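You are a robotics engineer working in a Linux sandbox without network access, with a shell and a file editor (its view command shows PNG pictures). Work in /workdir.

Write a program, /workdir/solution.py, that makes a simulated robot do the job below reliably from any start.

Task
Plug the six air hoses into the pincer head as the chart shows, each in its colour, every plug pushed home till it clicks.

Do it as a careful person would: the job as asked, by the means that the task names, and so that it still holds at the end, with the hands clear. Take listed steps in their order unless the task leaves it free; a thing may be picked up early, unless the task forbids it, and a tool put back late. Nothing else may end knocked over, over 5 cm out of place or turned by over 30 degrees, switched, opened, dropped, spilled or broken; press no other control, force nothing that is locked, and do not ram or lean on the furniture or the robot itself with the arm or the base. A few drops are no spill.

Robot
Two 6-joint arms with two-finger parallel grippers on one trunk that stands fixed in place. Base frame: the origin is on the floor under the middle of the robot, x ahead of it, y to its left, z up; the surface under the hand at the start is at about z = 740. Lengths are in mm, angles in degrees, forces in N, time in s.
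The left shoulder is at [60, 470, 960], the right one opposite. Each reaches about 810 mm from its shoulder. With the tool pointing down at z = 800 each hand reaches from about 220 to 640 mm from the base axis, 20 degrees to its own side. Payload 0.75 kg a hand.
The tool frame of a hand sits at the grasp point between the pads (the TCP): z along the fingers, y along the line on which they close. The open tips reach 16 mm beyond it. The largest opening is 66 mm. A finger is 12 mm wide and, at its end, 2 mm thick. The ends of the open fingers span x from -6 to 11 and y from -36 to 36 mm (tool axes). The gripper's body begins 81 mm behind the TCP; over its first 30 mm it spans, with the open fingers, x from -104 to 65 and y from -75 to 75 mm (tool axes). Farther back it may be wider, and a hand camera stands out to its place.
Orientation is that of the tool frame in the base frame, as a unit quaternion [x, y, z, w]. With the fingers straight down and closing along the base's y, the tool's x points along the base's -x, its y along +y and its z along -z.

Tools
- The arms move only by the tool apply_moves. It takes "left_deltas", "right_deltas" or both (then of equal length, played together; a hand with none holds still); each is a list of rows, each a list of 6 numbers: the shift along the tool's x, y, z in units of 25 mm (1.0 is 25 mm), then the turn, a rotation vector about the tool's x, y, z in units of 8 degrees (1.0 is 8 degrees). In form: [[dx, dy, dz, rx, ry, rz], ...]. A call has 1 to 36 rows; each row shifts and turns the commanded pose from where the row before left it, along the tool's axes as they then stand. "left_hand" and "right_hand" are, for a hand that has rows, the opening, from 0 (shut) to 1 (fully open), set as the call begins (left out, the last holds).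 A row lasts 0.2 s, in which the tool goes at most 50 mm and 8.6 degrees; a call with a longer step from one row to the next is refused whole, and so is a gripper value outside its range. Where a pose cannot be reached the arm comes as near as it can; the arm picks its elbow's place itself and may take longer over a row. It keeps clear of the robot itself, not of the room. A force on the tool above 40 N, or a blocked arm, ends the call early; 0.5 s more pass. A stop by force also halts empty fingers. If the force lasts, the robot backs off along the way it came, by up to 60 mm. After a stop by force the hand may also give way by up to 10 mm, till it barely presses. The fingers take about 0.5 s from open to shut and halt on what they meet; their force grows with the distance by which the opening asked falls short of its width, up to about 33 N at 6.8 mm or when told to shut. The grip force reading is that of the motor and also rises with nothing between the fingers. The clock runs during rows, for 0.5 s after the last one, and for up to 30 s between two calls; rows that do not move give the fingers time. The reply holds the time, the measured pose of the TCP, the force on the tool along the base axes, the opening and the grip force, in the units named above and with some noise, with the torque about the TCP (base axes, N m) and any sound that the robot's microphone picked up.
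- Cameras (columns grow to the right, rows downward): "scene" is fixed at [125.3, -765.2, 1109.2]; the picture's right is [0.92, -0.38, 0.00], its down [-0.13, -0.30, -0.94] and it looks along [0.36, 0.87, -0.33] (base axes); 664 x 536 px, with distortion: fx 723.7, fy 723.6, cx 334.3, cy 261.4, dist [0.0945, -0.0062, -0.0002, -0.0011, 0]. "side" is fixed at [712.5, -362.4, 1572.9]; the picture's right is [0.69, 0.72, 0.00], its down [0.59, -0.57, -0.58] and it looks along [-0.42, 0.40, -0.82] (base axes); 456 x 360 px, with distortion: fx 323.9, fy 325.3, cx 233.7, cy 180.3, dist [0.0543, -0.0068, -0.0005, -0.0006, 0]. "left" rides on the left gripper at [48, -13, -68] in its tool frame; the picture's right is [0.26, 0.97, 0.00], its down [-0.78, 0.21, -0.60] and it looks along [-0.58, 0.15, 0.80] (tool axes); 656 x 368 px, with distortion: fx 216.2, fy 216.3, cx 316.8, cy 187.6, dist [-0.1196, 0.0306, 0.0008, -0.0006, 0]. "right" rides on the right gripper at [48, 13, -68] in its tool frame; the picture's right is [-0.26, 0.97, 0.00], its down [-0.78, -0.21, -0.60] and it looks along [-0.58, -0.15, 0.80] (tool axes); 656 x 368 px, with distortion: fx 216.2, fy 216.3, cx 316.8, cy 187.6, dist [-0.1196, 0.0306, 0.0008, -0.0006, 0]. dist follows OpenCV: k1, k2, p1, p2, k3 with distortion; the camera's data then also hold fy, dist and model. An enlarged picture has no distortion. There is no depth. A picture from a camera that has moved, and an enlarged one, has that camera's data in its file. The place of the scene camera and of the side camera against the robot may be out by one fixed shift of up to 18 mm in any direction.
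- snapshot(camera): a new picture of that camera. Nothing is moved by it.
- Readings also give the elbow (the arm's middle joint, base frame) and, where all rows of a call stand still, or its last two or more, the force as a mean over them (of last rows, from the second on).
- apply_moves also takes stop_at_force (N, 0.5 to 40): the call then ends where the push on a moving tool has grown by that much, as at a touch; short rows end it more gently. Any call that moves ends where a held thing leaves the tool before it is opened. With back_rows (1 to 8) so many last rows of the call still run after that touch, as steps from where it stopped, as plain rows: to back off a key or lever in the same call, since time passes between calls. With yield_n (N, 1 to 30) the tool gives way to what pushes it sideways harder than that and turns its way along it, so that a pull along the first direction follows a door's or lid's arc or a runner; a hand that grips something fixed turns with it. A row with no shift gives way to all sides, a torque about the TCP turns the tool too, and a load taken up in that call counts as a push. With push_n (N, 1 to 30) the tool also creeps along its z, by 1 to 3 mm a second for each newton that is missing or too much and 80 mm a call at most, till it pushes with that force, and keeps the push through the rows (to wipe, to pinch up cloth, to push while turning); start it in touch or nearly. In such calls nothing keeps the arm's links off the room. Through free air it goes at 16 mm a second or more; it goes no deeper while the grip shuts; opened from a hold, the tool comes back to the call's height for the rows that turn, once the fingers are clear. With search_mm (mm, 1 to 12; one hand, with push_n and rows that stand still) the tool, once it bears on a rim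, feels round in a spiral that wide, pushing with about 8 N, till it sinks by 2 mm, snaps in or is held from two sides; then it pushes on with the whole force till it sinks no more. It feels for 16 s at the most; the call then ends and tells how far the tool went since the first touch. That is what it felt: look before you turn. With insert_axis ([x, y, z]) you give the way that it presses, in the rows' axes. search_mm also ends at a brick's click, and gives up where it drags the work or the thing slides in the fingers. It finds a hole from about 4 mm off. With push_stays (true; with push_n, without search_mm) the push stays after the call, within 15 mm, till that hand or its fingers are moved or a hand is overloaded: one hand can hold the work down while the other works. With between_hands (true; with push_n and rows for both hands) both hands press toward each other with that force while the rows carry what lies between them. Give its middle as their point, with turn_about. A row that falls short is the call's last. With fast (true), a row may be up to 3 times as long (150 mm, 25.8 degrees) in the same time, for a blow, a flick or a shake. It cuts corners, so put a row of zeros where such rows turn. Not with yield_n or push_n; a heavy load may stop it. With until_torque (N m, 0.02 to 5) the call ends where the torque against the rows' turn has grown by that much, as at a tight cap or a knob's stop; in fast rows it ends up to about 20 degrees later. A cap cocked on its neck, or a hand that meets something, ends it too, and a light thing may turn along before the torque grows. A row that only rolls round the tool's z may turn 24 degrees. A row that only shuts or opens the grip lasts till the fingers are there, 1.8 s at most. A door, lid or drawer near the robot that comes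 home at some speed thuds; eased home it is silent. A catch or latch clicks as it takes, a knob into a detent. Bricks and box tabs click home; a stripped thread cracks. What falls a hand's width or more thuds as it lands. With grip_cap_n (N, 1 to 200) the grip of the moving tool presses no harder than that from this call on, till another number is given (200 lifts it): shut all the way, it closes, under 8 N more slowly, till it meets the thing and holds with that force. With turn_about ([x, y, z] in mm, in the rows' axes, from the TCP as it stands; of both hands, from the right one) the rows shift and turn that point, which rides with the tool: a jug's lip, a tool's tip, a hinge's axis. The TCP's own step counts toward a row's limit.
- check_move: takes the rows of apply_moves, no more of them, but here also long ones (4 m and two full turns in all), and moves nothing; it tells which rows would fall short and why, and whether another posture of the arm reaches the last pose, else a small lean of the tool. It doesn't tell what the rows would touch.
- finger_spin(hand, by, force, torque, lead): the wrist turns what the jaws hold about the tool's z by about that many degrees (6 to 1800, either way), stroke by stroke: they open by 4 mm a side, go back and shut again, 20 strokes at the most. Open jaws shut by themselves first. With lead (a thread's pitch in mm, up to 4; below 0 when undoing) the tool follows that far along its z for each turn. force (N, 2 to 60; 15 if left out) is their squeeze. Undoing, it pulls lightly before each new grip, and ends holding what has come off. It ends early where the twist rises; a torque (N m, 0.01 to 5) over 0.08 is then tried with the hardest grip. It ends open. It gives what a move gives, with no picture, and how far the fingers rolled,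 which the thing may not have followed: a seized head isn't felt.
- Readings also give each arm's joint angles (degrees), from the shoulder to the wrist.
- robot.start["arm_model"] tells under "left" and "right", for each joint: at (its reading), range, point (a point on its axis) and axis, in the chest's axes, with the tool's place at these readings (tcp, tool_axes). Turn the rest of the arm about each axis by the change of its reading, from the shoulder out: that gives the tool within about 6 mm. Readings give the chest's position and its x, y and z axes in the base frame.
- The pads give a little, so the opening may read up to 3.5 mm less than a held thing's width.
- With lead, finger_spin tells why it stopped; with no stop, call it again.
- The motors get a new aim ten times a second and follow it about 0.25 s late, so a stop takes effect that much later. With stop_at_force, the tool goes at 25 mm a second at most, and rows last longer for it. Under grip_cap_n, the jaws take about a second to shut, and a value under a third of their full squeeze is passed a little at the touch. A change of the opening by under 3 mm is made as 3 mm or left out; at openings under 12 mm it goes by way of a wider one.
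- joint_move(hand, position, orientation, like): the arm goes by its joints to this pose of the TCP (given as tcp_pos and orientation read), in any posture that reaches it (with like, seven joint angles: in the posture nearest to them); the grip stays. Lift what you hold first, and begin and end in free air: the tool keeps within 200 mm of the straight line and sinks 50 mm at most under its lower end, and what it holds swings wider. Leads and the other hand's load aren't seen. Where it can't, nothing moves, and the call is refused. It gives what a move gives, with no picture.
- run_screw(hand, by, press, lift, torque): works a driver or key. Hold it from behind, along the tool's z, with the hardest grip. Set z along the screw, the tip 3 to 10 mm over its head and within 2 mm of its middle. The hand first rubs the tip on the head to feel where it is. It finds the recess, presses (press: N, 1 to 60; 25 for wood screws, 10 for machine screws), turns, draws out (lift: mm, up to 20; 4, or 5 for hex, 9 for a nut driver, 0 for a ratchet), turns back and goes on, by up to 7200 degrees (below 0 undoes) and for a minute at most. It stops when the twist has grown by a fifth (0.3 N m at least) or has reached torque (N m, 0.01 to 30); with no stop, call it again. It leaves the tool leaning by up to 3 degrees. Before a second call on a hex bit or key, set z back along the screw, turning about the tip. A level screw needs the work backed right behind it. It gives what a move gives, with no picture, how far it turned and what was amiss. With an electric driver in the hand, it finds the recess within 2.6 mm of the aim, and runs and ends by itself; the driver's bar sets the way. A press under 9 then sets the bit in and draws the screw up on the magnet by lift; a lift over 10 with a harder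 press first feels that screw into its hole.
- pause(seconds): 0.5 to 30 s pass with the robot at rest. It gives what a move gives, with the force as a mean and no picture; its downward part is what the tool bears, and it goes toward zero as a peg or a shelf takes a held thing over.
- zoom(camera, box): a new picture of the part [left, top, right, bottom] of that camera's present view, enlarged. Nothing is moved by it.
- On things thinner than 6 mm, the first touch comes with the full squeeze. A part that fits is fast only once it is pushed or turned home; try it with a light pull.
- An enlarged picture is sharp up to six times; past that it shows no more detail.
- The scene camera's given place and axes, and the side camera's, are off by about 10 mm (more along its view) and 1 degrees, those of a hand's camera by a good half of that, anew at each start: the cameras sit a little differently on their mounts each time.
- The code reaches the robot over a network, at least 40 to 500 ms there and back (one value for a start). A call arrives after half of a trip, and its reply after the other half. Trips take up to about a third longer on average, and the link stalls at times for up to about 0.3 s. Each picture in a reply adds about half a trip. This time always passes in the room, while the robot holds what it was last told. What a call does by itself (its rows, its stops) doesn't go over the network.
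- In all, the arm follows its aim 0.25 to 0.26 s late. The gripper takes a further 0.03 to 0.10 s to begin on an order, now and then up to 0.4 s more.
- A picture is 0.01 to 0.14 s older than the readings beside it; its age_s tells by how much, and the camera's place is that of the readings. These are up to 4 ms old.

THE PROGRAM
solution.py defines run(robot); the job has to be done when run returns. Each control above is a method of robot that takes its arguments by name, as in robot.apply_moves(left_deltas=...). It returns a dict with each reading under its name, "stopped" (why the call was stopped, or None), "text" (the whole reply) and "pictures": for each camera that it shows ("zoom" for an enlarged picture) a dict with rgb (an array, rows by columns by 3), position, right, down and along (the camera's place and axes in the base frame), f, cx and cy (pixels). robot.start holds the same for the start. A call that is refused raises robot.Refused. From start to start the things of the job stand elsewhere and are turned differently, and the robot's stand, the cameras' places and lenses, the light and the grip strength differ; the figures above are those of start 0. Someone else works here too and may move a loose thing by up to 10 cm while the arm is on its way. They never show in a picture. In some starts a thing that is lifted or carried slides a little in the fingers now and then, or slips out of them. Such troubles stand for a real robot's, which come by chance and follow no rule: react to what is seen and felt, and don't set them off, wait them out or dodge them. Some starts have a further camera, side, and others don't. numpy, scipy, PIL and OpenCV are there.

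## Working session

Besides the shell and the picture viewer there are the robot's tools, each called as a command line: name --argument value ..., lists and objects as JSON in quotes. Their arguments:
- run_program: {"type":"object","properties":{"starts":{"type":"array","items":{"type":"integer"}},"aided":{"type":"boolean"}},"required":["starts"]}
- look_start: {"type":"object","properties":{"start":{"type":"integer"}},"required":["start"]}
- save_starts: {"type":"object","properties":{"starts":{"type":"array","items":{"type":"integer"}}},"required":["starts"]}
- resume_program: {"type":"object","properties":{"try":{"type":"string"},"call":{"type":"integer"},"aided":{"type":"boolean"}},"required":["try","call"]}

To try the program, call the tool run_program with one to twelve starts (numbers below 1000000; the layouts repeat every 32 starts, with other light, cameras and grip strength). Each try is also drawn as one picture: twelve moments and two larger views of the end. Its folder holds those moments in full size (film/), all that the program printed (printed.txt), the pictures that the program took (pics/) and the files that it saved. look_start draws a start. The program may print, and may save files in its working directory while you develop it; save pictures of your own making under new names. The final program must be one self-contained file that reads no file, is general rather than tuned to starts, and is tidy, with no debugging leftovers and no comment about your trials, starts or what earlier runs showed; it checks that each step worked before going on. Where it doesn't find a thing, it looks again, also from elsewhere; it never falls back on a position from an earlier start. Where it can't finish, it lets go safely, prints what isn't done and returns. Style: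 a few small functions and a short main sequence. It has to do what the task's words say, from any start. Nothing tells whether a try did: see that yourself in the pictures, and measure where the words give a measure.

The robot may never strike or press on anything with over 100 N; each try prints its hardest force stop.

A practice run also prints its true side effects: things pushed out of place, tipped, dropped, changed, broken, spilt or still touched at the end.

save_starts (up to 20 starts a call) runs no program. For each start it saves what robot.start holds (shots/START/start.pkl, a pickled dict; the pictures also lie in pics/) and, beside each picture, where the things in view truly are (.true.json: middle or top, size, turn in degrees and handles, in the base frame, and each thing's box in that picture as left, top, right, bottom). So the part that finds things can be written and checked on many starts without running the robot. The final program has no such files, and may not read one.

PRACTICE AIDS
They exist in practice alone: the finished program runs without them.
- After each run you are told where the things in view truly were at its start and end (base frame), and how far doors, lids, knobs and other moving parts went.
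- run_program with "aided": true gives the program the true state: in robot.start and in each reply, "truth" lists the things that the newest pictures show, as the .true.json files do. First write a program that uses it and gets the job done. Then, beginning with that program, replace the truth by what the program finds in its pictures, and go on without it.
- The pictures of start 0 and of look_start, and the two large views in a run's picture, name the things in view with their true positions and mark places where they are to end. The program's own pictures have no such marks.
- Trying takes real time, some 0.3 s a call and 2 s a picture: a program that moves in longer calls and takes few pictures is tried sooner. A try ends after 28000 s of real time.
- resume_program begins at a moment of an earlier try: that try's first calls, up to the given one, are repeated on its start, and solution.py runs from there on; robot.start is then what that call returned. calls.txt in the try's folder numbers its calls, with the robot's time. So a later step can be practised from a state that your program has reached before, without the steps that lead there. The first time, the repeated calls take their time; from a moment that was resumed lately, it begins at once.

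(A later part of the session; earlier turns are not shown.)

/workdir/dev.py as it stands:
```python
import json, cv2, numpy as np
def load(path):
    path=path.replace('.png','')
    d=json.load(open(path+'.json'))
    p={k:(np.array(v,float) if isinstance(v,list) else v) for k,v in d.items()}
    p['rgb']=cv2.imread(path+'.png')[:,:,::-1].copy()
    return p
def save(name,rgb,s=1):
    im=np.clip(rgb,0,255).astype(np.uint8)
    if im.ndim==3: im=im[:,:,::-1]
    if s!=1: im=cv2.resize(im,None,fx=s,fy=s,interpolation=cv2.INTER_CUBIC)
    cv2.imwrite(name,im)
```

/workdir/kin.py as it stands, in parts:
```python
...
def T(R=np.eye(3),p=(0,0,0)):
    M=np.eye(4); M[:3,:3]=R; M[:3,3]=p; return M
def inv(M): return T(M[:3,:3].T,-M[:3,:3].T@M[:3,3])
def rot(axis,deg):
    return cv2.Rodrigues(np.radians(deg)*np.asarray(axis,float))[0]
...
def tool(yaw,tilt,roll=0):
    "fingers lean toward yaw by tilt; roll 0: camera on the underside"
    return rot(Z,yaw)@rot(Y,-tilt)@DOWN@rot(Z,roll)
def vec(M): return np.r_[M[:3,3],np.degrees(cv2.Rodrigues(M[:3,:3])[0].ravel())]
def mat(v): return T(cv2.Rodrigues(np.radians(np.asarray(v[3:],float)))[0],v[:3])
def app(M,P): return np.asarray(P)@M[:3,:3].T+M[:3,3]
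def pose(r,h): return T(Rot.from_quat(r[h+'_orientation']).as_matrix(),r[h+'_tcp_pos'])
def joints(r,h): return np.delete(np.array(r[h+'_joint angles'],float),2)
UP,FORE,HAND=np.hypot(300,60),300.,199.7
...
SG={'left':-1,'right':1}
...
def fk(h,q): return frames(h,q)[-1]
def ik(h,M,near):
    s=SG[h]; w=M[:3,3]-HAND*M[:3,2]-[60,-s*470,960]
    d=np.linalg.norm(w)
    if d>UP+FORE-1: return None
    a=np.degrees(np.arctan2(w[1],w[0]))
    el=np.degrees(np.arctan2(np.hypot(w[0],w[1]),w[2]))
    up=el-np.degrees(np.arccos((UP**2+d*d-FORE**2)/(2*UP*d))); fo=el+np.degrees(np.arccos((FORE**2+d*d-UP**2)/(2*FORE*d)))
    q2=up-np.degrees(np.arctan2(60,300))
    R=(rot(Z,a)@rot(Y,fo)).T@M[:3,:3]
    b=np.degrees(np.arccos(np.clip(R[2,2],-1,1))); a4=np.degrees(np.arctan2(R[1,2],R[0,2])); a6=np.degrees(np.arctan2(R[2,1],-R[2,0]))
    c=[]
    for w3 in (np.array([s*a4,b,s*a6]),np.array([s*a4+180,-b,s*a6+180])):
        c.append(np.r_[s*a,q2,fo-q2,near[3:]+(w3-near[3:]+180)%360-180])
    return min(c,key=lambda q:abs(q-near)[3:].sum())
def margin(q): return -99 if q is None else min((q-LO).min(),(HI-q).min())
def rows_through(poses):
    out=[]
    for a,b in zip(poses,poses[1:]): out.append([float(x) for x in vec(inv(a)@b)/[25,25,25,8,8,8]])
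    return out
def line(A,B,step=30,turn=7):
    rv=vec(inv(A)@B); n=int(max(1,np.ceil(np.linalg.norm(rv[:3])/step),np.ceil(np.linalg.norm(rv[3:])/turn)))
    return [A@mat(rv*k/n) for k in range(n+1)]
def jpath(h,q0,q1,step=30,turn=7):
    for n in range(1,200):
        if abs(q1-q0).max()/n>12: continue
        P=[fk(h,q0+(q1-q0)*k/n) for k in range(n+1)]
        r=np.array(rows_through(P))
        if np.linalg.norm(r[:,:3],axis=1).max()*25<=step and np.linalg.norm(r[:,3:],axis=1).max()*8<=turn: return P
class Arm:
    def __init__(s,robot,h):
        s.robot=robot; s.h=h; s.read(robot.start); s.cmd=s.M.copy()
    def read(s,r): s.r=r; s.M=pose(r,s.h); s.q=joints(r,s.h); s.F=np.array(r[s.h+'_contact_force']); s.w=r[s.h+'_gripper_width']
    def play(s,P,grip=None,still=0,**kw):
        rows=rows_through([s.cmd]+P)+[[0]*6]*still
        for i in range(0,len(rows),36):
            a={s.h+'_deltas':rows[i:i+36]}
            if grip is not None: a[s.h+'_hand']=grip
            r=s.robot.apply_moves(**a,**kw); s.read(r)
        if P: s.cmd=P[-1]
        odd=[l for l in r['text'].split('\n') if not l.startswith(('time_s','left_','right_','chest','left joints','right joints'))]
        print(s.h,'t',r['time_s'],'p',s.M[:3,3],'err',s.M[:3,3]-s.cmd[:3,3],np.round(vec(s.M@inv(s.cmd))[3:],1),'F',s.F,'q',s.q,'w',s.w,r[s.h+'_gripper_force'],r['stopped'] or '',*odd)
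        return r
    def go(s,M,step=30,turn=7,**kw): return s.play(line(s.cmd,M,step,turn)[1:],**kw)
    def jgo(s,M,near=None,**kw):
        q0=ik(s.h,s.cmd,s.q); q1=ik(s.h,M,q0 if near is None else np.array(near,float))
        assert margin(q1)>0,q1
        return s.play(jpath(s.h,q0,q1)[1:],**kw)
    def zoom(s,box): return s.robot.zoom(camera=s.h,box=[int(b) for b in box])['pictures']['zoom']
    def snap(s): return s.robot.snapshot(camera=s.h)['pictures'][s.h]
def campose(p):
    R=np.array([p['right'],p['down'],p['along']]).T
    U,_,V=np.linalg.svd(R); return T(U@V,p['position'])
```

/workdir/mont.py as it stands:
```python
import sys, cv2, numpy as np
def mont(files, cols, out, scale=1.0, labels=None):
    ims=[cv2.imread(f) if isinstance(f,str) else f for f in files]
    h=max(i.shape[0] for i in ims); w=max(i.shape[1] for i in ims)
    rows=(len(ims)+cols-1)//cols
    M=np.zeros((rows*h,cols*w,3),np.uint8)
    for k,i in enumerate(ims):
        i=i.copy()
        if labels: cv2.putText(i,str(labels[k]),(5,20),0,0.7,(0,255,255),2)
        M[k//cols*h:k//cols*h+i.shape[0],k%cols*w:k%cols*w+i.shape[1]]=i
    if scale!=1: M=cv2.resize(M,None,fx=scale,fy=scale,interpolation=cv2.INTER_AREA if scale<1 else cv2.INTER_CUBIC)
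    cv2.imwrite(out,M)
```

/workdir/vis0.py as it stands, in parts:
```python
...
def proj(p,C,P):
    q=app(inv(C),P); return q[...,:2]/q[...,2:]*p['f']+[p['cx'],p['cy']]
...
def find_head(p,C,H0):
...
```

View /workdir/v/a.png

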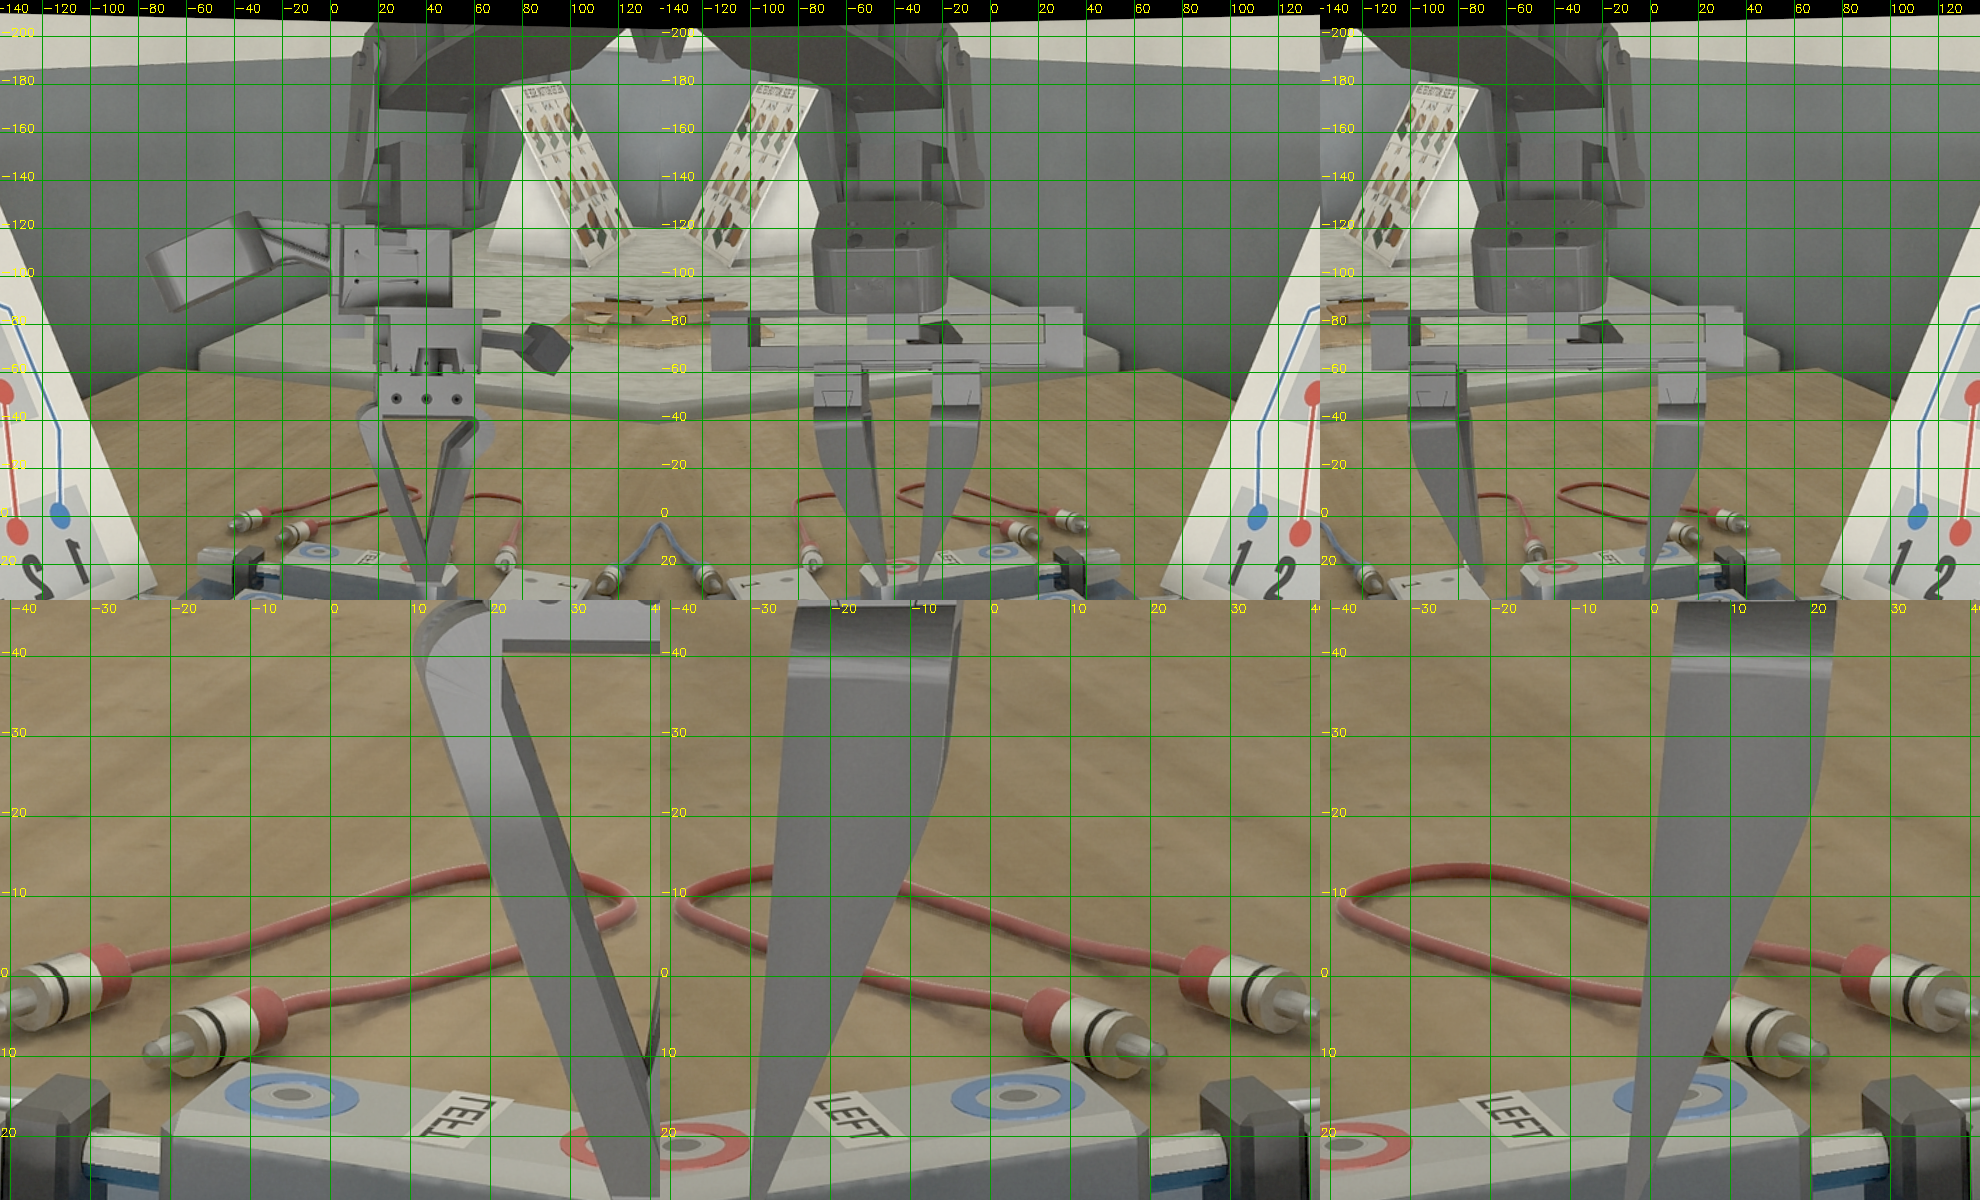

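```bash
cd /workdir; python3 - <<'E'
s=open('kin.py').read()
s=s.replace("""    if d>UP+FORE-1: return None
""","""    if d>UP+FORE-1 and not loose: return None
    d=min(d,UP+FORE-.01)
""").replace("def ik(h,M,near):","def ik(h,M,near,loose=False):")
s=s[:s.index('class Arm')]+'''
def campose(p):
    R=np.array([p['right'],p['down'],p['along']]).T
    U,_,V=np.linalg.svd(R); return T(U@V,p['position'])
LOG=open('log.txt','a')
def log(*a): print(*a,file=LOG,flush=True)
NOM=np.array([40,10,80,0,60,0.])
class Arm:
    def __init__(s,robot,h,st=None):
        s.robot=robot; s.h=h; s.s=SG[h]; s.off=np.zeros(6)
        if st: s.off,s.G0,s.G=st
        else: s.G0=inv(pose(robot.start,h))@campose(robot.start['pictures'][h]); s.G=s.G0
        s.read(robot.start)
    def read(s,r):
        s.r=r; s.qr=ik(s.h,pose(r,s.h),joints(r,s.h),True); s.F=np.array(r[s.h+'_contact_force']); s.w=r[s.h+'_gripper_width']
    @property
    def q(s): return s.qr+s.off
    @property
    def M(s): return fk(s.h,s.q)
    def playq(s,Q,grip=None,still=0,**kw):
        rows=rows_through([fk(s.h,q-s.off) for q in [s.q]+list(Q)])+[[0]*6]*still
        for i in range(0,len(rows),36):
            a={s.h+'_deltas':rows[i:i+36]}
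            if grip is not None: a[s.h+'_hand']=grip/66
            r=s.robot.apply_moves(**a,**kw); s.read(r)
        odd=[l for l in r['text'].split('\\n') if not l.startswith(('time_s','left_','right_','chest','left joints','right joints'))]
        e=s.M@inv(fk(s.h,Q[-1])) if len(Q) else np.eye(4)
        log(s.h[0],r['time_s'],'p',s.M[:3,3].round(1),'e',(app(e,s.M[:3,3])-s.M[:3,3]).round(1),vec(e)[3:].round(1),'F',s.F,'q',s.q.round(0),'w',s.w,r[s.h+'_gripper_force'],r['stopped'] or '',*odd)
        return r
    def go(s,M,step=30,turn=7,**kw):
        Q=[s.q]
        for P in line(s.M,M,step,turn)[1:]: Q.append(ik(s.h,P,Q[-1],True))
        return s.playq(Q[1:],**kw)
    def jgo(s,M,near=None,step=30,turn=7,**kw):
        q1=ik(s.h,M,s.q if near is None else np.array(near,float))
        assert margin(q1)>0,q1
        n=len(jpath(s.h,s.q,q1,step,turn))
        return s.playq(np.linspace(s.q,q1,n)[1:],**kw)
    def settle(s,M,tol=.6,n=8,**kw):
        for i in range(n):
            if np.linalg.norm(s.M[:3,3]-M[:3,3])<tol: break
            s.go(M,**kw)
    def zoom(s,box):
        p=s.robot.zoom(camera=s.h,box=[int(b) for b in box])['pictures']['zoom']
        p['qr']=ik(s.h,campose(p)@inv(s.G0),s.qr,True); p['M']=fk(s.h,p['qr']+s.off); p['C']=p['M']@s.G
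        return p
    def snap(s): return s.robot.snapshot(camera=s.h)['pictures'][s.h]
'''
open('kin.py','w').write(s)
E
cat > cal0.py <<'E'
def park(a): a.jgo(T(tool(a.s*20,0),[330,-a.s*400,1000]),near=[20,10,80,0,60,20])
def solve(A,data,H):
    def res(x):
        Hh=T(rot(Z,x[3]),x[:3]); o=[]
        for h,q,C in data:
            y=x[4+12*(h=='right'):][:12]
            o.append(vec(inv(fk(h,q+y[:6])@A[h].G0@mat(y[6:]))@Hh@C)*[1,1,1,4,4,4]/.5)
        return np.r_[np.ravel(o),x[4:]/np.tile([1,1,1,2,2,2,6,6,6,.8,.8,.8],2)]
    s=least_squares(res,np.r_[H[:3,3],0,np.zeros(24)],loss='soft_l1',f_scale=2); x=s.x
    for h,y in zip(('left','right'),x[4:].reshape(2,12)): A[h].off=y[:6]; A[h].G=A[h].G0@mat(y[6:])
    log('cal',x[:4],x[4:16],x[16:],np.median(abs(s.fun[:-24])))
    return T(rot(Z,x[3]),x[:3])
def calibrate(A):
    for a in A.values(): park(a)
    H=None; data=[]
    for h,a in A.items():
        s=a.s
        if H is None:
            a.jgo(T(tool(s*20,-5),[400,-s*60,930]),still=3)
            p=a.zoom([100,0,540,250]); C,n,e=find_head(p,p['C'],T(np.eye(3),[400,0,782])); H=p['C']@inv(C)
            H=T(rot(Z,np.degrees(np.arctan2(H[1,0],H[0,0]))),[H[0,3],H[1,3],782])
        ctr=app(H,[50,0,0])
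        for yaw,tilt,roll in [(0,10,0),(0,-15,0),(50,-15,0),(50,15,0),(100,10,0),(100,35,180),(60,45,180),(20,35,180),(50,10,180)]:
            for dist in (200,170,230):
                R=tool(s*yaw,tilt,roll); d=R@a.G[:3,:3]@[0,-.35,1]; d/=np.linalg.norm(d)
                M=T(R,ctr-d*dist-R@a.G[:3,3]); q=ik(h,M,a.q*[1,1,1,0,1,0])
                if margin(q)>6 and M[2,3]>845 and abs(q[4])>10: break
            else: log('skip',yaw,tilt,roll); continue
            a.jgo(M,near=q,still=3)
            p=a.zoom([110,0,530,236]); f=find_head(p,p['C'],H)
            if f: data.append((h,p['qr'],f[0]))
            log(f and f[1:])
        a.go(T(a.M[:3,:3],a.M[:3,3]+[-20,-s*40,20])); park(a)
    return solve(A,data,H)
E
cat > exp0.py <<'E'
def view(robot,c=[380,100,800],half=280,cam='scene'):
    sc=SC[cam]; u=proj(sc,campose(sc),np.array(c,float)); k=half*sc['f']/np.linalg.norm(np.array(c)-sc['position']); Hh,W=sc['rgb'].shape[:2]
    return robot.zoom(camera=cam,box=[max(0,int(u[0]-k)),max(0,int(u[1]-.8*k)),min(W,int(u[0]+k)),min(Hh,int(u[1]+.8*k))])
def grasp_pose(P,d,lean=42,deep=11.5):
    yaw=np.degrees(np.arctan2(d[1],d[0])); R=tool(yaw,lean,180)
    return T(R,P-R@[0,0,deep])
def up(M,v): return T(M[:3,:3],M[:3,3]+v)
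E
cat kin.py vis0.py cal0.py exp0.py > solution.py; cat >> solution.py <<'E'
def run(robot):
    A={h:Arm(robot,h) for h in SG}
    H=calibrate(A)
    print(repr([(a.off.tolist(),a.G0.tolist(),a.G.tolist()) for a in A.values()]+[H.tolist()])[:10])
    pickle.dump(({h:(a.off,a.G0,a.G) for h,a in A.items()},H,{k:{a:b for a,b in p.items()} for k,p in robot.start['pictures'].items()}),open('st.pkl','wb'))
E
```

```text
(no output)
```

run_program --starts '[6]' --aided true

```text
start 6: the program ran to its end; ended at 100 s after 34 calls; force stops 0; side effects: none; picture: runs/008_start6/film.png
truly, at the start (base frame, mm): blue air hose middle [341.0, 289.0, 743.0]; blue hose plug middle [280.0, 208.0, 747.0], turned -25.0 degrees; blue hose plug middle [320.0, 190.0, 747.0], turned -24.0 degrees; red air hose middle [413.0, 308.0, 743.0]; red hose plug middle [376.0, 214.0, 747.0], turned -8.0 degrees; red hose plug middle [420.0, 207.0, 747.0], turned 172.0 degrees; red air hose middle [531.0, 245.0, 743.0]; red hose plug middle [472.0, 164.0, 747.0], turned -23.0 degrees; red hose plug middle [512.0, 146.0, 747.0], turned 156.0 degrees; red air hose middle [255.0, -331.0, 743.0]; red hose plug middle [254.0, -230.0, 747.0], turned 166.0 degrees; red hose plug middle [298.0, -239.0, 747.0], turned 167.0 degrees; blue air hose middle [409.0, -411.0, 743.0]; blue hose plug middle [382.0, -314.0, 747.0], turned 172.0 degrees; blue hose plug middle [426.0, -311.0, 747.0], turned 3.0 degrees; blue air hose middle [527.0, -355.0, 743.0]
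truly, at the end (base frame, mm): blue air hose middle [341.0, 289.0, 743.0]; blue hose plug middle [280.0, 208.0, 747.0], turned -25.0 degrees; blue hose plug middle [320.0, 190.0, 747.0], turned -24.0 degrees; red air hose middle [413.0, 308.0, 743.0]; red hose plug middle [376.0, 214.0, 747.0], turned -8.0 degrees; red hose plug middle [420.0, 207.0, 747.0], turned 172.0 degrees; red air hose middle [531.0, 245.0, 743.0]; red hose plug middle [472.0, 164.0, 747.0], turned -23.0 degrees; red hose plug middle [512.0, 146.0, 747.0], turned 156.0 degrees; red air hose middle [255.0, -331.0, 743.0]; red hose plug middle [254.0, -230.0, 747.0], turned 166.0 degrees; red hose plug middle [298.0, -239.0, 747.0], turned 167.0 degrees; blue air hose middle [409.0, -411.0, 743.0]; blue hose plug middle [382.0, -314.0, 747.0], turned 172.0 degrees; blue hose plug middle [426.0, -311.0, 747.0], turned 3.0 degrees; blue air hose middle [527.0, -355.0, 743.0]
[([-0.5456
```

```bash
cd /workdir; grep -v '^[lr] ' runs/008_start6/log.txt; tail -2 runs/008_start6/calls.txt; ls
```

```text
(np.int64(10), np.float64(0.08922771553735827))
skip 0 -15 0
skip 50 -15 0
(np.int64(10), np.float64(0.10287855265158874))
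(np.int64(9), np.float64(0.07951960182070045))
(np.int64(11), np.float64(0.10549678075777971))
skip 60 45 180
(np.int64(10), np.float64(0.06529059694312087))
skip 50 10 180
(np.int64(11), np.float64(0.07714108802956118))
(np.int64(9), np.float64(0.0972951290790129))
skip 50 -15 0
(np.int64(10), np.float64(0.08440858523841326))
(np.int64(9), np.float64(0.09115122640721868))
(np.int64(11), np.float64(0.12380625683345955))
(np.int64(11), np.float64(0.22476000824091358))
(np.int64(11), np.float64(0.08627637786384863))
skip 50 10 180
cal [342.56 -50.94 784.62  -0.29] [-0.55 -0.41  0.12  1.42 -0.89 -1.57  1.71 -1.47 -7.97  0.12 -0.13  0.16] [-1.   -0.55  0.49  1.94 -1.22 -0.91 -2.57 -0.34  6.59 -0.29 -0.15 -0.24] 0.40515752191876653
33 93.1 s apply_moves
34 99.7 s apply_moves
base.py
cal0.py
dev.py
exp0.py
kin.py
m1.py
mont.py
pics
runs
shots
solution.py
start0
t.py
t2.py
v
vis0.py
```

```bash
cd /workdir; cat >> exp0.py <<'E'
def restore(robot,f):
    global SC
    st,H,SC=pickle.load(open(f,'rb'))
    return {h:Arm(robot,h,st[h]) for h in SG},H
E
cat kin.py vis0.py cal0.py exp0.py > solution.py; cat >> solution.py <<'E'
def run(robot):
    A,H=restore(robot,'/workdir/runs/008_start6/st.pkl'); a=A['left']
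    y=np.radians(-8); d=np.array([np.sin(y),-np.cos(y),0]); P=np.array([420,207,747.])-6*d
    G=grasp_pose(P,d)
    for near in ([30,20,90,60,60,120],[30,20,90,60,60,-120]): log(ik('left',G,np.array(near,float)))
    q=ik('left',G,np.array([30,20,90,0,60,0.]))
    a.jgo(up(G,[0,0,70]),near=q,grip=34)
    a.zoom([170,30,470,200])
    a.go(up(G,[0,0,20])); a.settle(up(G,[0,0,15]),1)
    a.zoom([220,80,420,200])
    a.go(up(G,[0,0,3]),step=8); a.settle(G,.7,3)
    view(robot,[420,207,790],150)
    a.playq([],grip=0,still=5)
    a.zoom([220,80,420,200])
    a.go(up(G,[0,0,60]),step=15); view(robot)
    a.zoom([220,80,420,200])
    a.go(up(G,[0,0,140]),step=15); view(robot)
    a.jgo(T(tool(-70,48),app(H,[67,100,130])),near=[40,20,90,0,30,0]); view(robot); a.snap()
    a.zoom([220,80,420,200])
    a.go(T(tool(-70,48),app(H,[67,0,60]))); view(robot); view(robot,cam='side'); a.snap()
    a.zoom([220,80,420,200])
E
```

```text
(no output)
```

resume_program --try "runs/008_start6" --call 34 --aided true

```text
start 6: the program ran to its end; ended at 137 s after 27 calls; force stops 0; side effects: wh plug1b is still touched; picture: runs/009_start6/film.png
truly, at the start (base frame, mm): blue air hose middle [341.0, 289.0, 743.0]; blue hose plug middle [280.0, 208.0, 747.0], turned -25.0 degrees; blue hose plug middle [320.0, 190.0, 747.0], turned -24.0 degrees; red air hose middle [413.0, 308.0, 743.0]; red hose plug middle [376.0, 214.0, 747.0], turned -8.0 degrees; red hose plug middle [420.0, 207.0, 747.0], turned 172.0 degrees; red air hose middle [531.0, 245.0, 743.0]; red hose plug middle [472.0, 164.0, 747.0], turned -23.0 degrees; red hose plug middle [512.0, 146.0, 747.0], turned 156.0 degrees; red air hose middle [255.0, -331.0, 743.0]; red hose plug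 middle [254.0, -230.0, 747.0], turned 166.0 degrees; red hose plug middle [298.0, -239.0, 747.0], turned 167.0 degrees; blue air hose middle [409.0, -411.0, 743.0]; blue hose plug middle [382.0, -314.0, 747.0], turned 172.0 degrees; blue hose plug middle [426.0, -311.0, 747.0], turned 3.0 degrees; blue air hose middle [527.0, -355.0, 743.0]
truly, at the end (base frame, mm): blue air hose middle [341.0, 289.0, 743.0]; blue hose plug middle [280.0, 208.0, 747.0], turned -25.0 degrees; blue hose plug middle [320.0, 190.0, 747.0], turned -24.0 degrees; red air hose middle [469.0, 6.0, 834.0]; red hose plug middle [428.0, 119.0, 751.0], turned 58.0 degrees; red hose plug middle [408.0, -59.0, 830.0], turned 99.0 degrees; red air hose middle [531.0, 245.0, 743.0]; red hose plug middle [472.0, 164.0, 747.0], turned -23.0 degrees; red hose plug middle [512.0, 146.0, 747.0], turned 156.0 degrees; red air hose middle [255.0, -331.0, 743.0]; red hose plug middle [254.0, -230.0, 747.0], turned 166.0 degrees; red hose plug middle [298.0, -239.0, 747.0], turned 167.0 degrees; blue air hose middle [409.0, -411.0, 743.0]; blue hose plug middle [382.0, -314.0, 747.0], turned 172.0 degrees; blue hose plug middle [426.0, -311.0, 747.0], turned 3.0 degrees; blue air hose middle [527.0, -355.0, 743.0]
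```

```bash
cd /workdir; cat > show.py <<'E'
import sys,glob
from mont import mont
d=sorted(glob.glob('runs/*'))[-1] if sys.argv[1]=='-' else glob.glob('runs/'+sys.argv[1]+'*')[0]
f=[x for x in sorted(glob.glob(d+'/pics/*.png')) if '/000_' not in x]
f=eval('f['+sys.argv[2]+']') if len(sys.argv)>2 else f
cols=int(sys.argv[3]) if len(sys.argv)>3 else 4
mont(f,cols,'v/a.png',min(1,3/cols),[x.split('/')[-1][:3] for x in f]); print(d,len(f))
E
python3 show.py -; cat runs/009*/log.txt
```

```text
runs/009_start6 14
[ 17.11  38.9  108.18  64.51  47.05  47.15]
[ 17.11  38.9  108.18  64.51  47.05  47.15]
l 104.4 p [421.4 224.9 826.5] e [-0.5  4.3  1. ] [ 0.6 -0.3  0. ] F [-5.   2.8  2. ] q [ 17.  28. 110.  57.  51.  58.] w 34.0 0.1 
l 106.4 p [421.8 219.9 776. ] e [-0.1 -0.7  0.5] [0.  0.4 0.4] F [-4.5  2.   2.6] q [ 17.  36. 109.  62.  48.  51.] w 34.0 0.1 
l 107.5 p [422.3 219.6 771. ] e [ 0.4 -0.9  0.4] [-0.1  0.1  0.1] F [-3.7  1.4  2.2] q [ 17.  37. 109.  63.  48.  50.] w 34.0 0.0 
l 108.7 p [422.5 219.3 770.8] e [ 0.6 -1.2  0.2] [-0.2 -0.3 -0.3] F [-3.2  0.2  3.3] q [ 17.  37. 108.  63.  48.  49.] w 34.0 0.1 
l 109.9 p [422.5 219.2 770.6] e [ 0.6 -1.3  0. ] [-0.2 -0.  -0.1] F [-4.   1.6  2.3] q [ 17.  37. 108.  63.  48.  49.] w 34.0 0.1 
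l 111.1 p [421.7 220.4 769.9] e [-0.2 -0.2 -0.7] [ 0.1  0.  -0.4] F [-1.3  0.   1.1] q [ 17.  37. 108.  63.  48.  50.] w 34.0 0.1 
l 113.2 p [421.  220.5 758.8] e [-0.9 -0.   0.3] [0.2 0.2 0.2] F [-3.   0.6  2.4] q [ 17.  38. 108.  64.  47.  48.] w 34.0 0.0 
l 114.4 p [421.6 220.6 756.1] e [-0.3 -0.   0.6] [-0.  -0.  -0.1] F [-4.6  2.   4.2] q [ 17.  39. 108.  64.  47.  47.] w 33.8 0.1 
l 117.2 p [422.4 220.3 756.2] e [0. 0. 0.] [0. 0. 0.] F [-2.5  1.2  3.3] q [ 17.  39. 108.  65.  47.  47.] w 12.6 32.4 
l 119.6 p [421.4 221.  806.5] e [-0.6  0.5 -9. ] [ 0.2  0.4 -0. ] F [ 4.6 -1.6 -4.1] q [ 17.  31. 109.  59.  50.  56.] w 12.6 32.9 
l 123.1 p [418.1 221.2 893. ] e [-3.8  0.7 -2.5] [ 0.1  0.7 -0.1] F [-1.5 -0.1 -3.6] q [ 17.  20. 108.  51.  58.  69.] w 12.6 33.1 
l 129.6 p [414.   54.2 921.3] e [3.8 5.5 6.8] [ 0.2 -0.8  0.7] F [-2.7  2.6  1. ] q [ 43.  20. 104.  61.  22. -78.] w 12.6 33.7 
l 133.5 p [409.8 -50.5 842.7] e [ 0.3  0.8 -1.9] [ 0.4 -0.5 -0.6] F [-4.3  5.   1.5] q [ 52.  40.  85.  58.  16. -71.] w 12.6 32.4 
```

View /workdir/v/a.png

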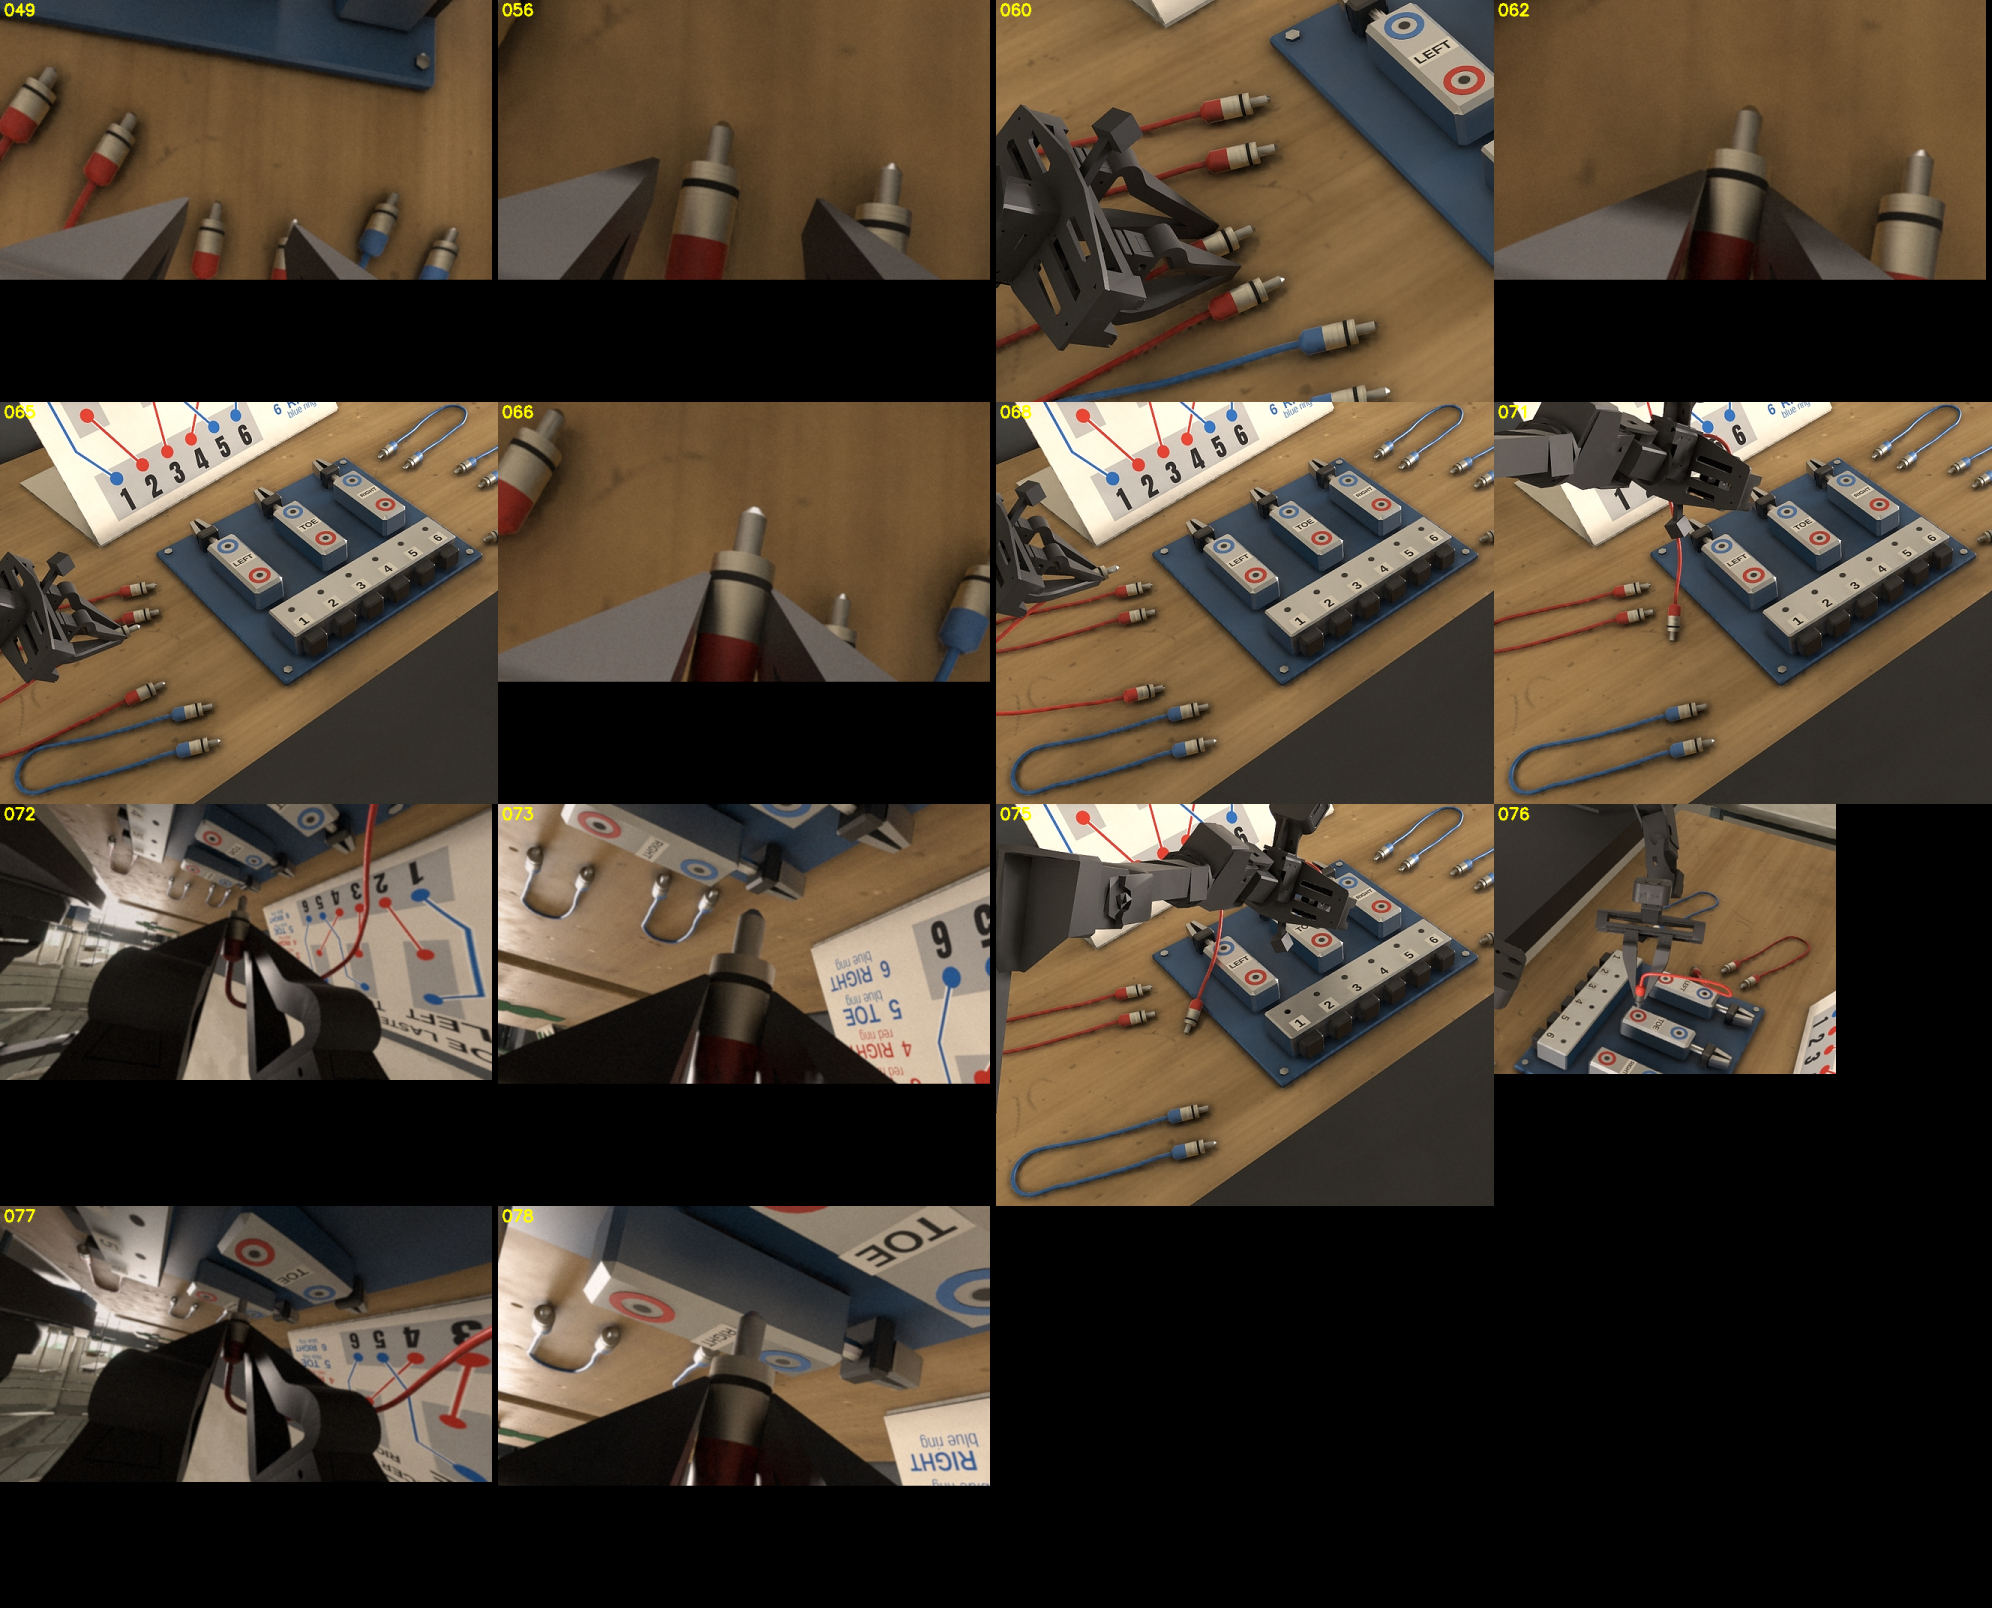

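```bash
cd /workdir; cat > t2.py <<'E'
from kin import *
from dev import *
exec(open('vis0.py').read())
from mont import mont
st,H,SC=pickle.load(open('runs/008_start6/st.pkl','rb')); off,G0,G=st['left']
ims=[]
for n in ('066','073'):
    p=load(f'runs/009_start6/pics/{n}_zoom.png')
    s=20;u,v=np.meshgrid((np.arange(1000)-500)/s,(np.arange(400)-200)/s)
    d=np.array([np.cos(np.radians(42)),0,np.sin(np.radians(42))]); c=np.array([0,0,11.5])+6*d
    w=np.cross(d,c-G[:3,3]); w/=np.linalg.norm(w)
    uv=proj(p,G,c+u[...,None]*d+v[...,None]*w).astype(np.float32)
    im=cv2.remap(p['rgb'][:,:,::-1],uv[...,0],uv[...,1],cv2.INTER_CUBIC); im=(255*(im/255.)**.6).astype(np.uint8)
    for g in range(-24,25,2): cv2.line(im,(500+g*s,0),(500+g*s,12),(0,255,0)); cv2.putText(im,str(g),(500+g*s,24),0,.4,(0,255,255)); cv2.line(im,(0,200+g*s),(12,200+g*s),(0,255,0))
    ims.append(im); print(G[:3,3]-c)
p=load('runs/003_start0/pics/007_zoom.png'); ims.append(cv2.resize(p['rgb'][25:145,100:400,::-1],(1000,400),interpolation=cv2.INTER_CUBIC))
mont(ims,1,'v/a.png')
E
python3 t2.py
```

```text
[ 49.15 -13.81 -89.45]
[ 49.15 -13.81 -89.45]
```

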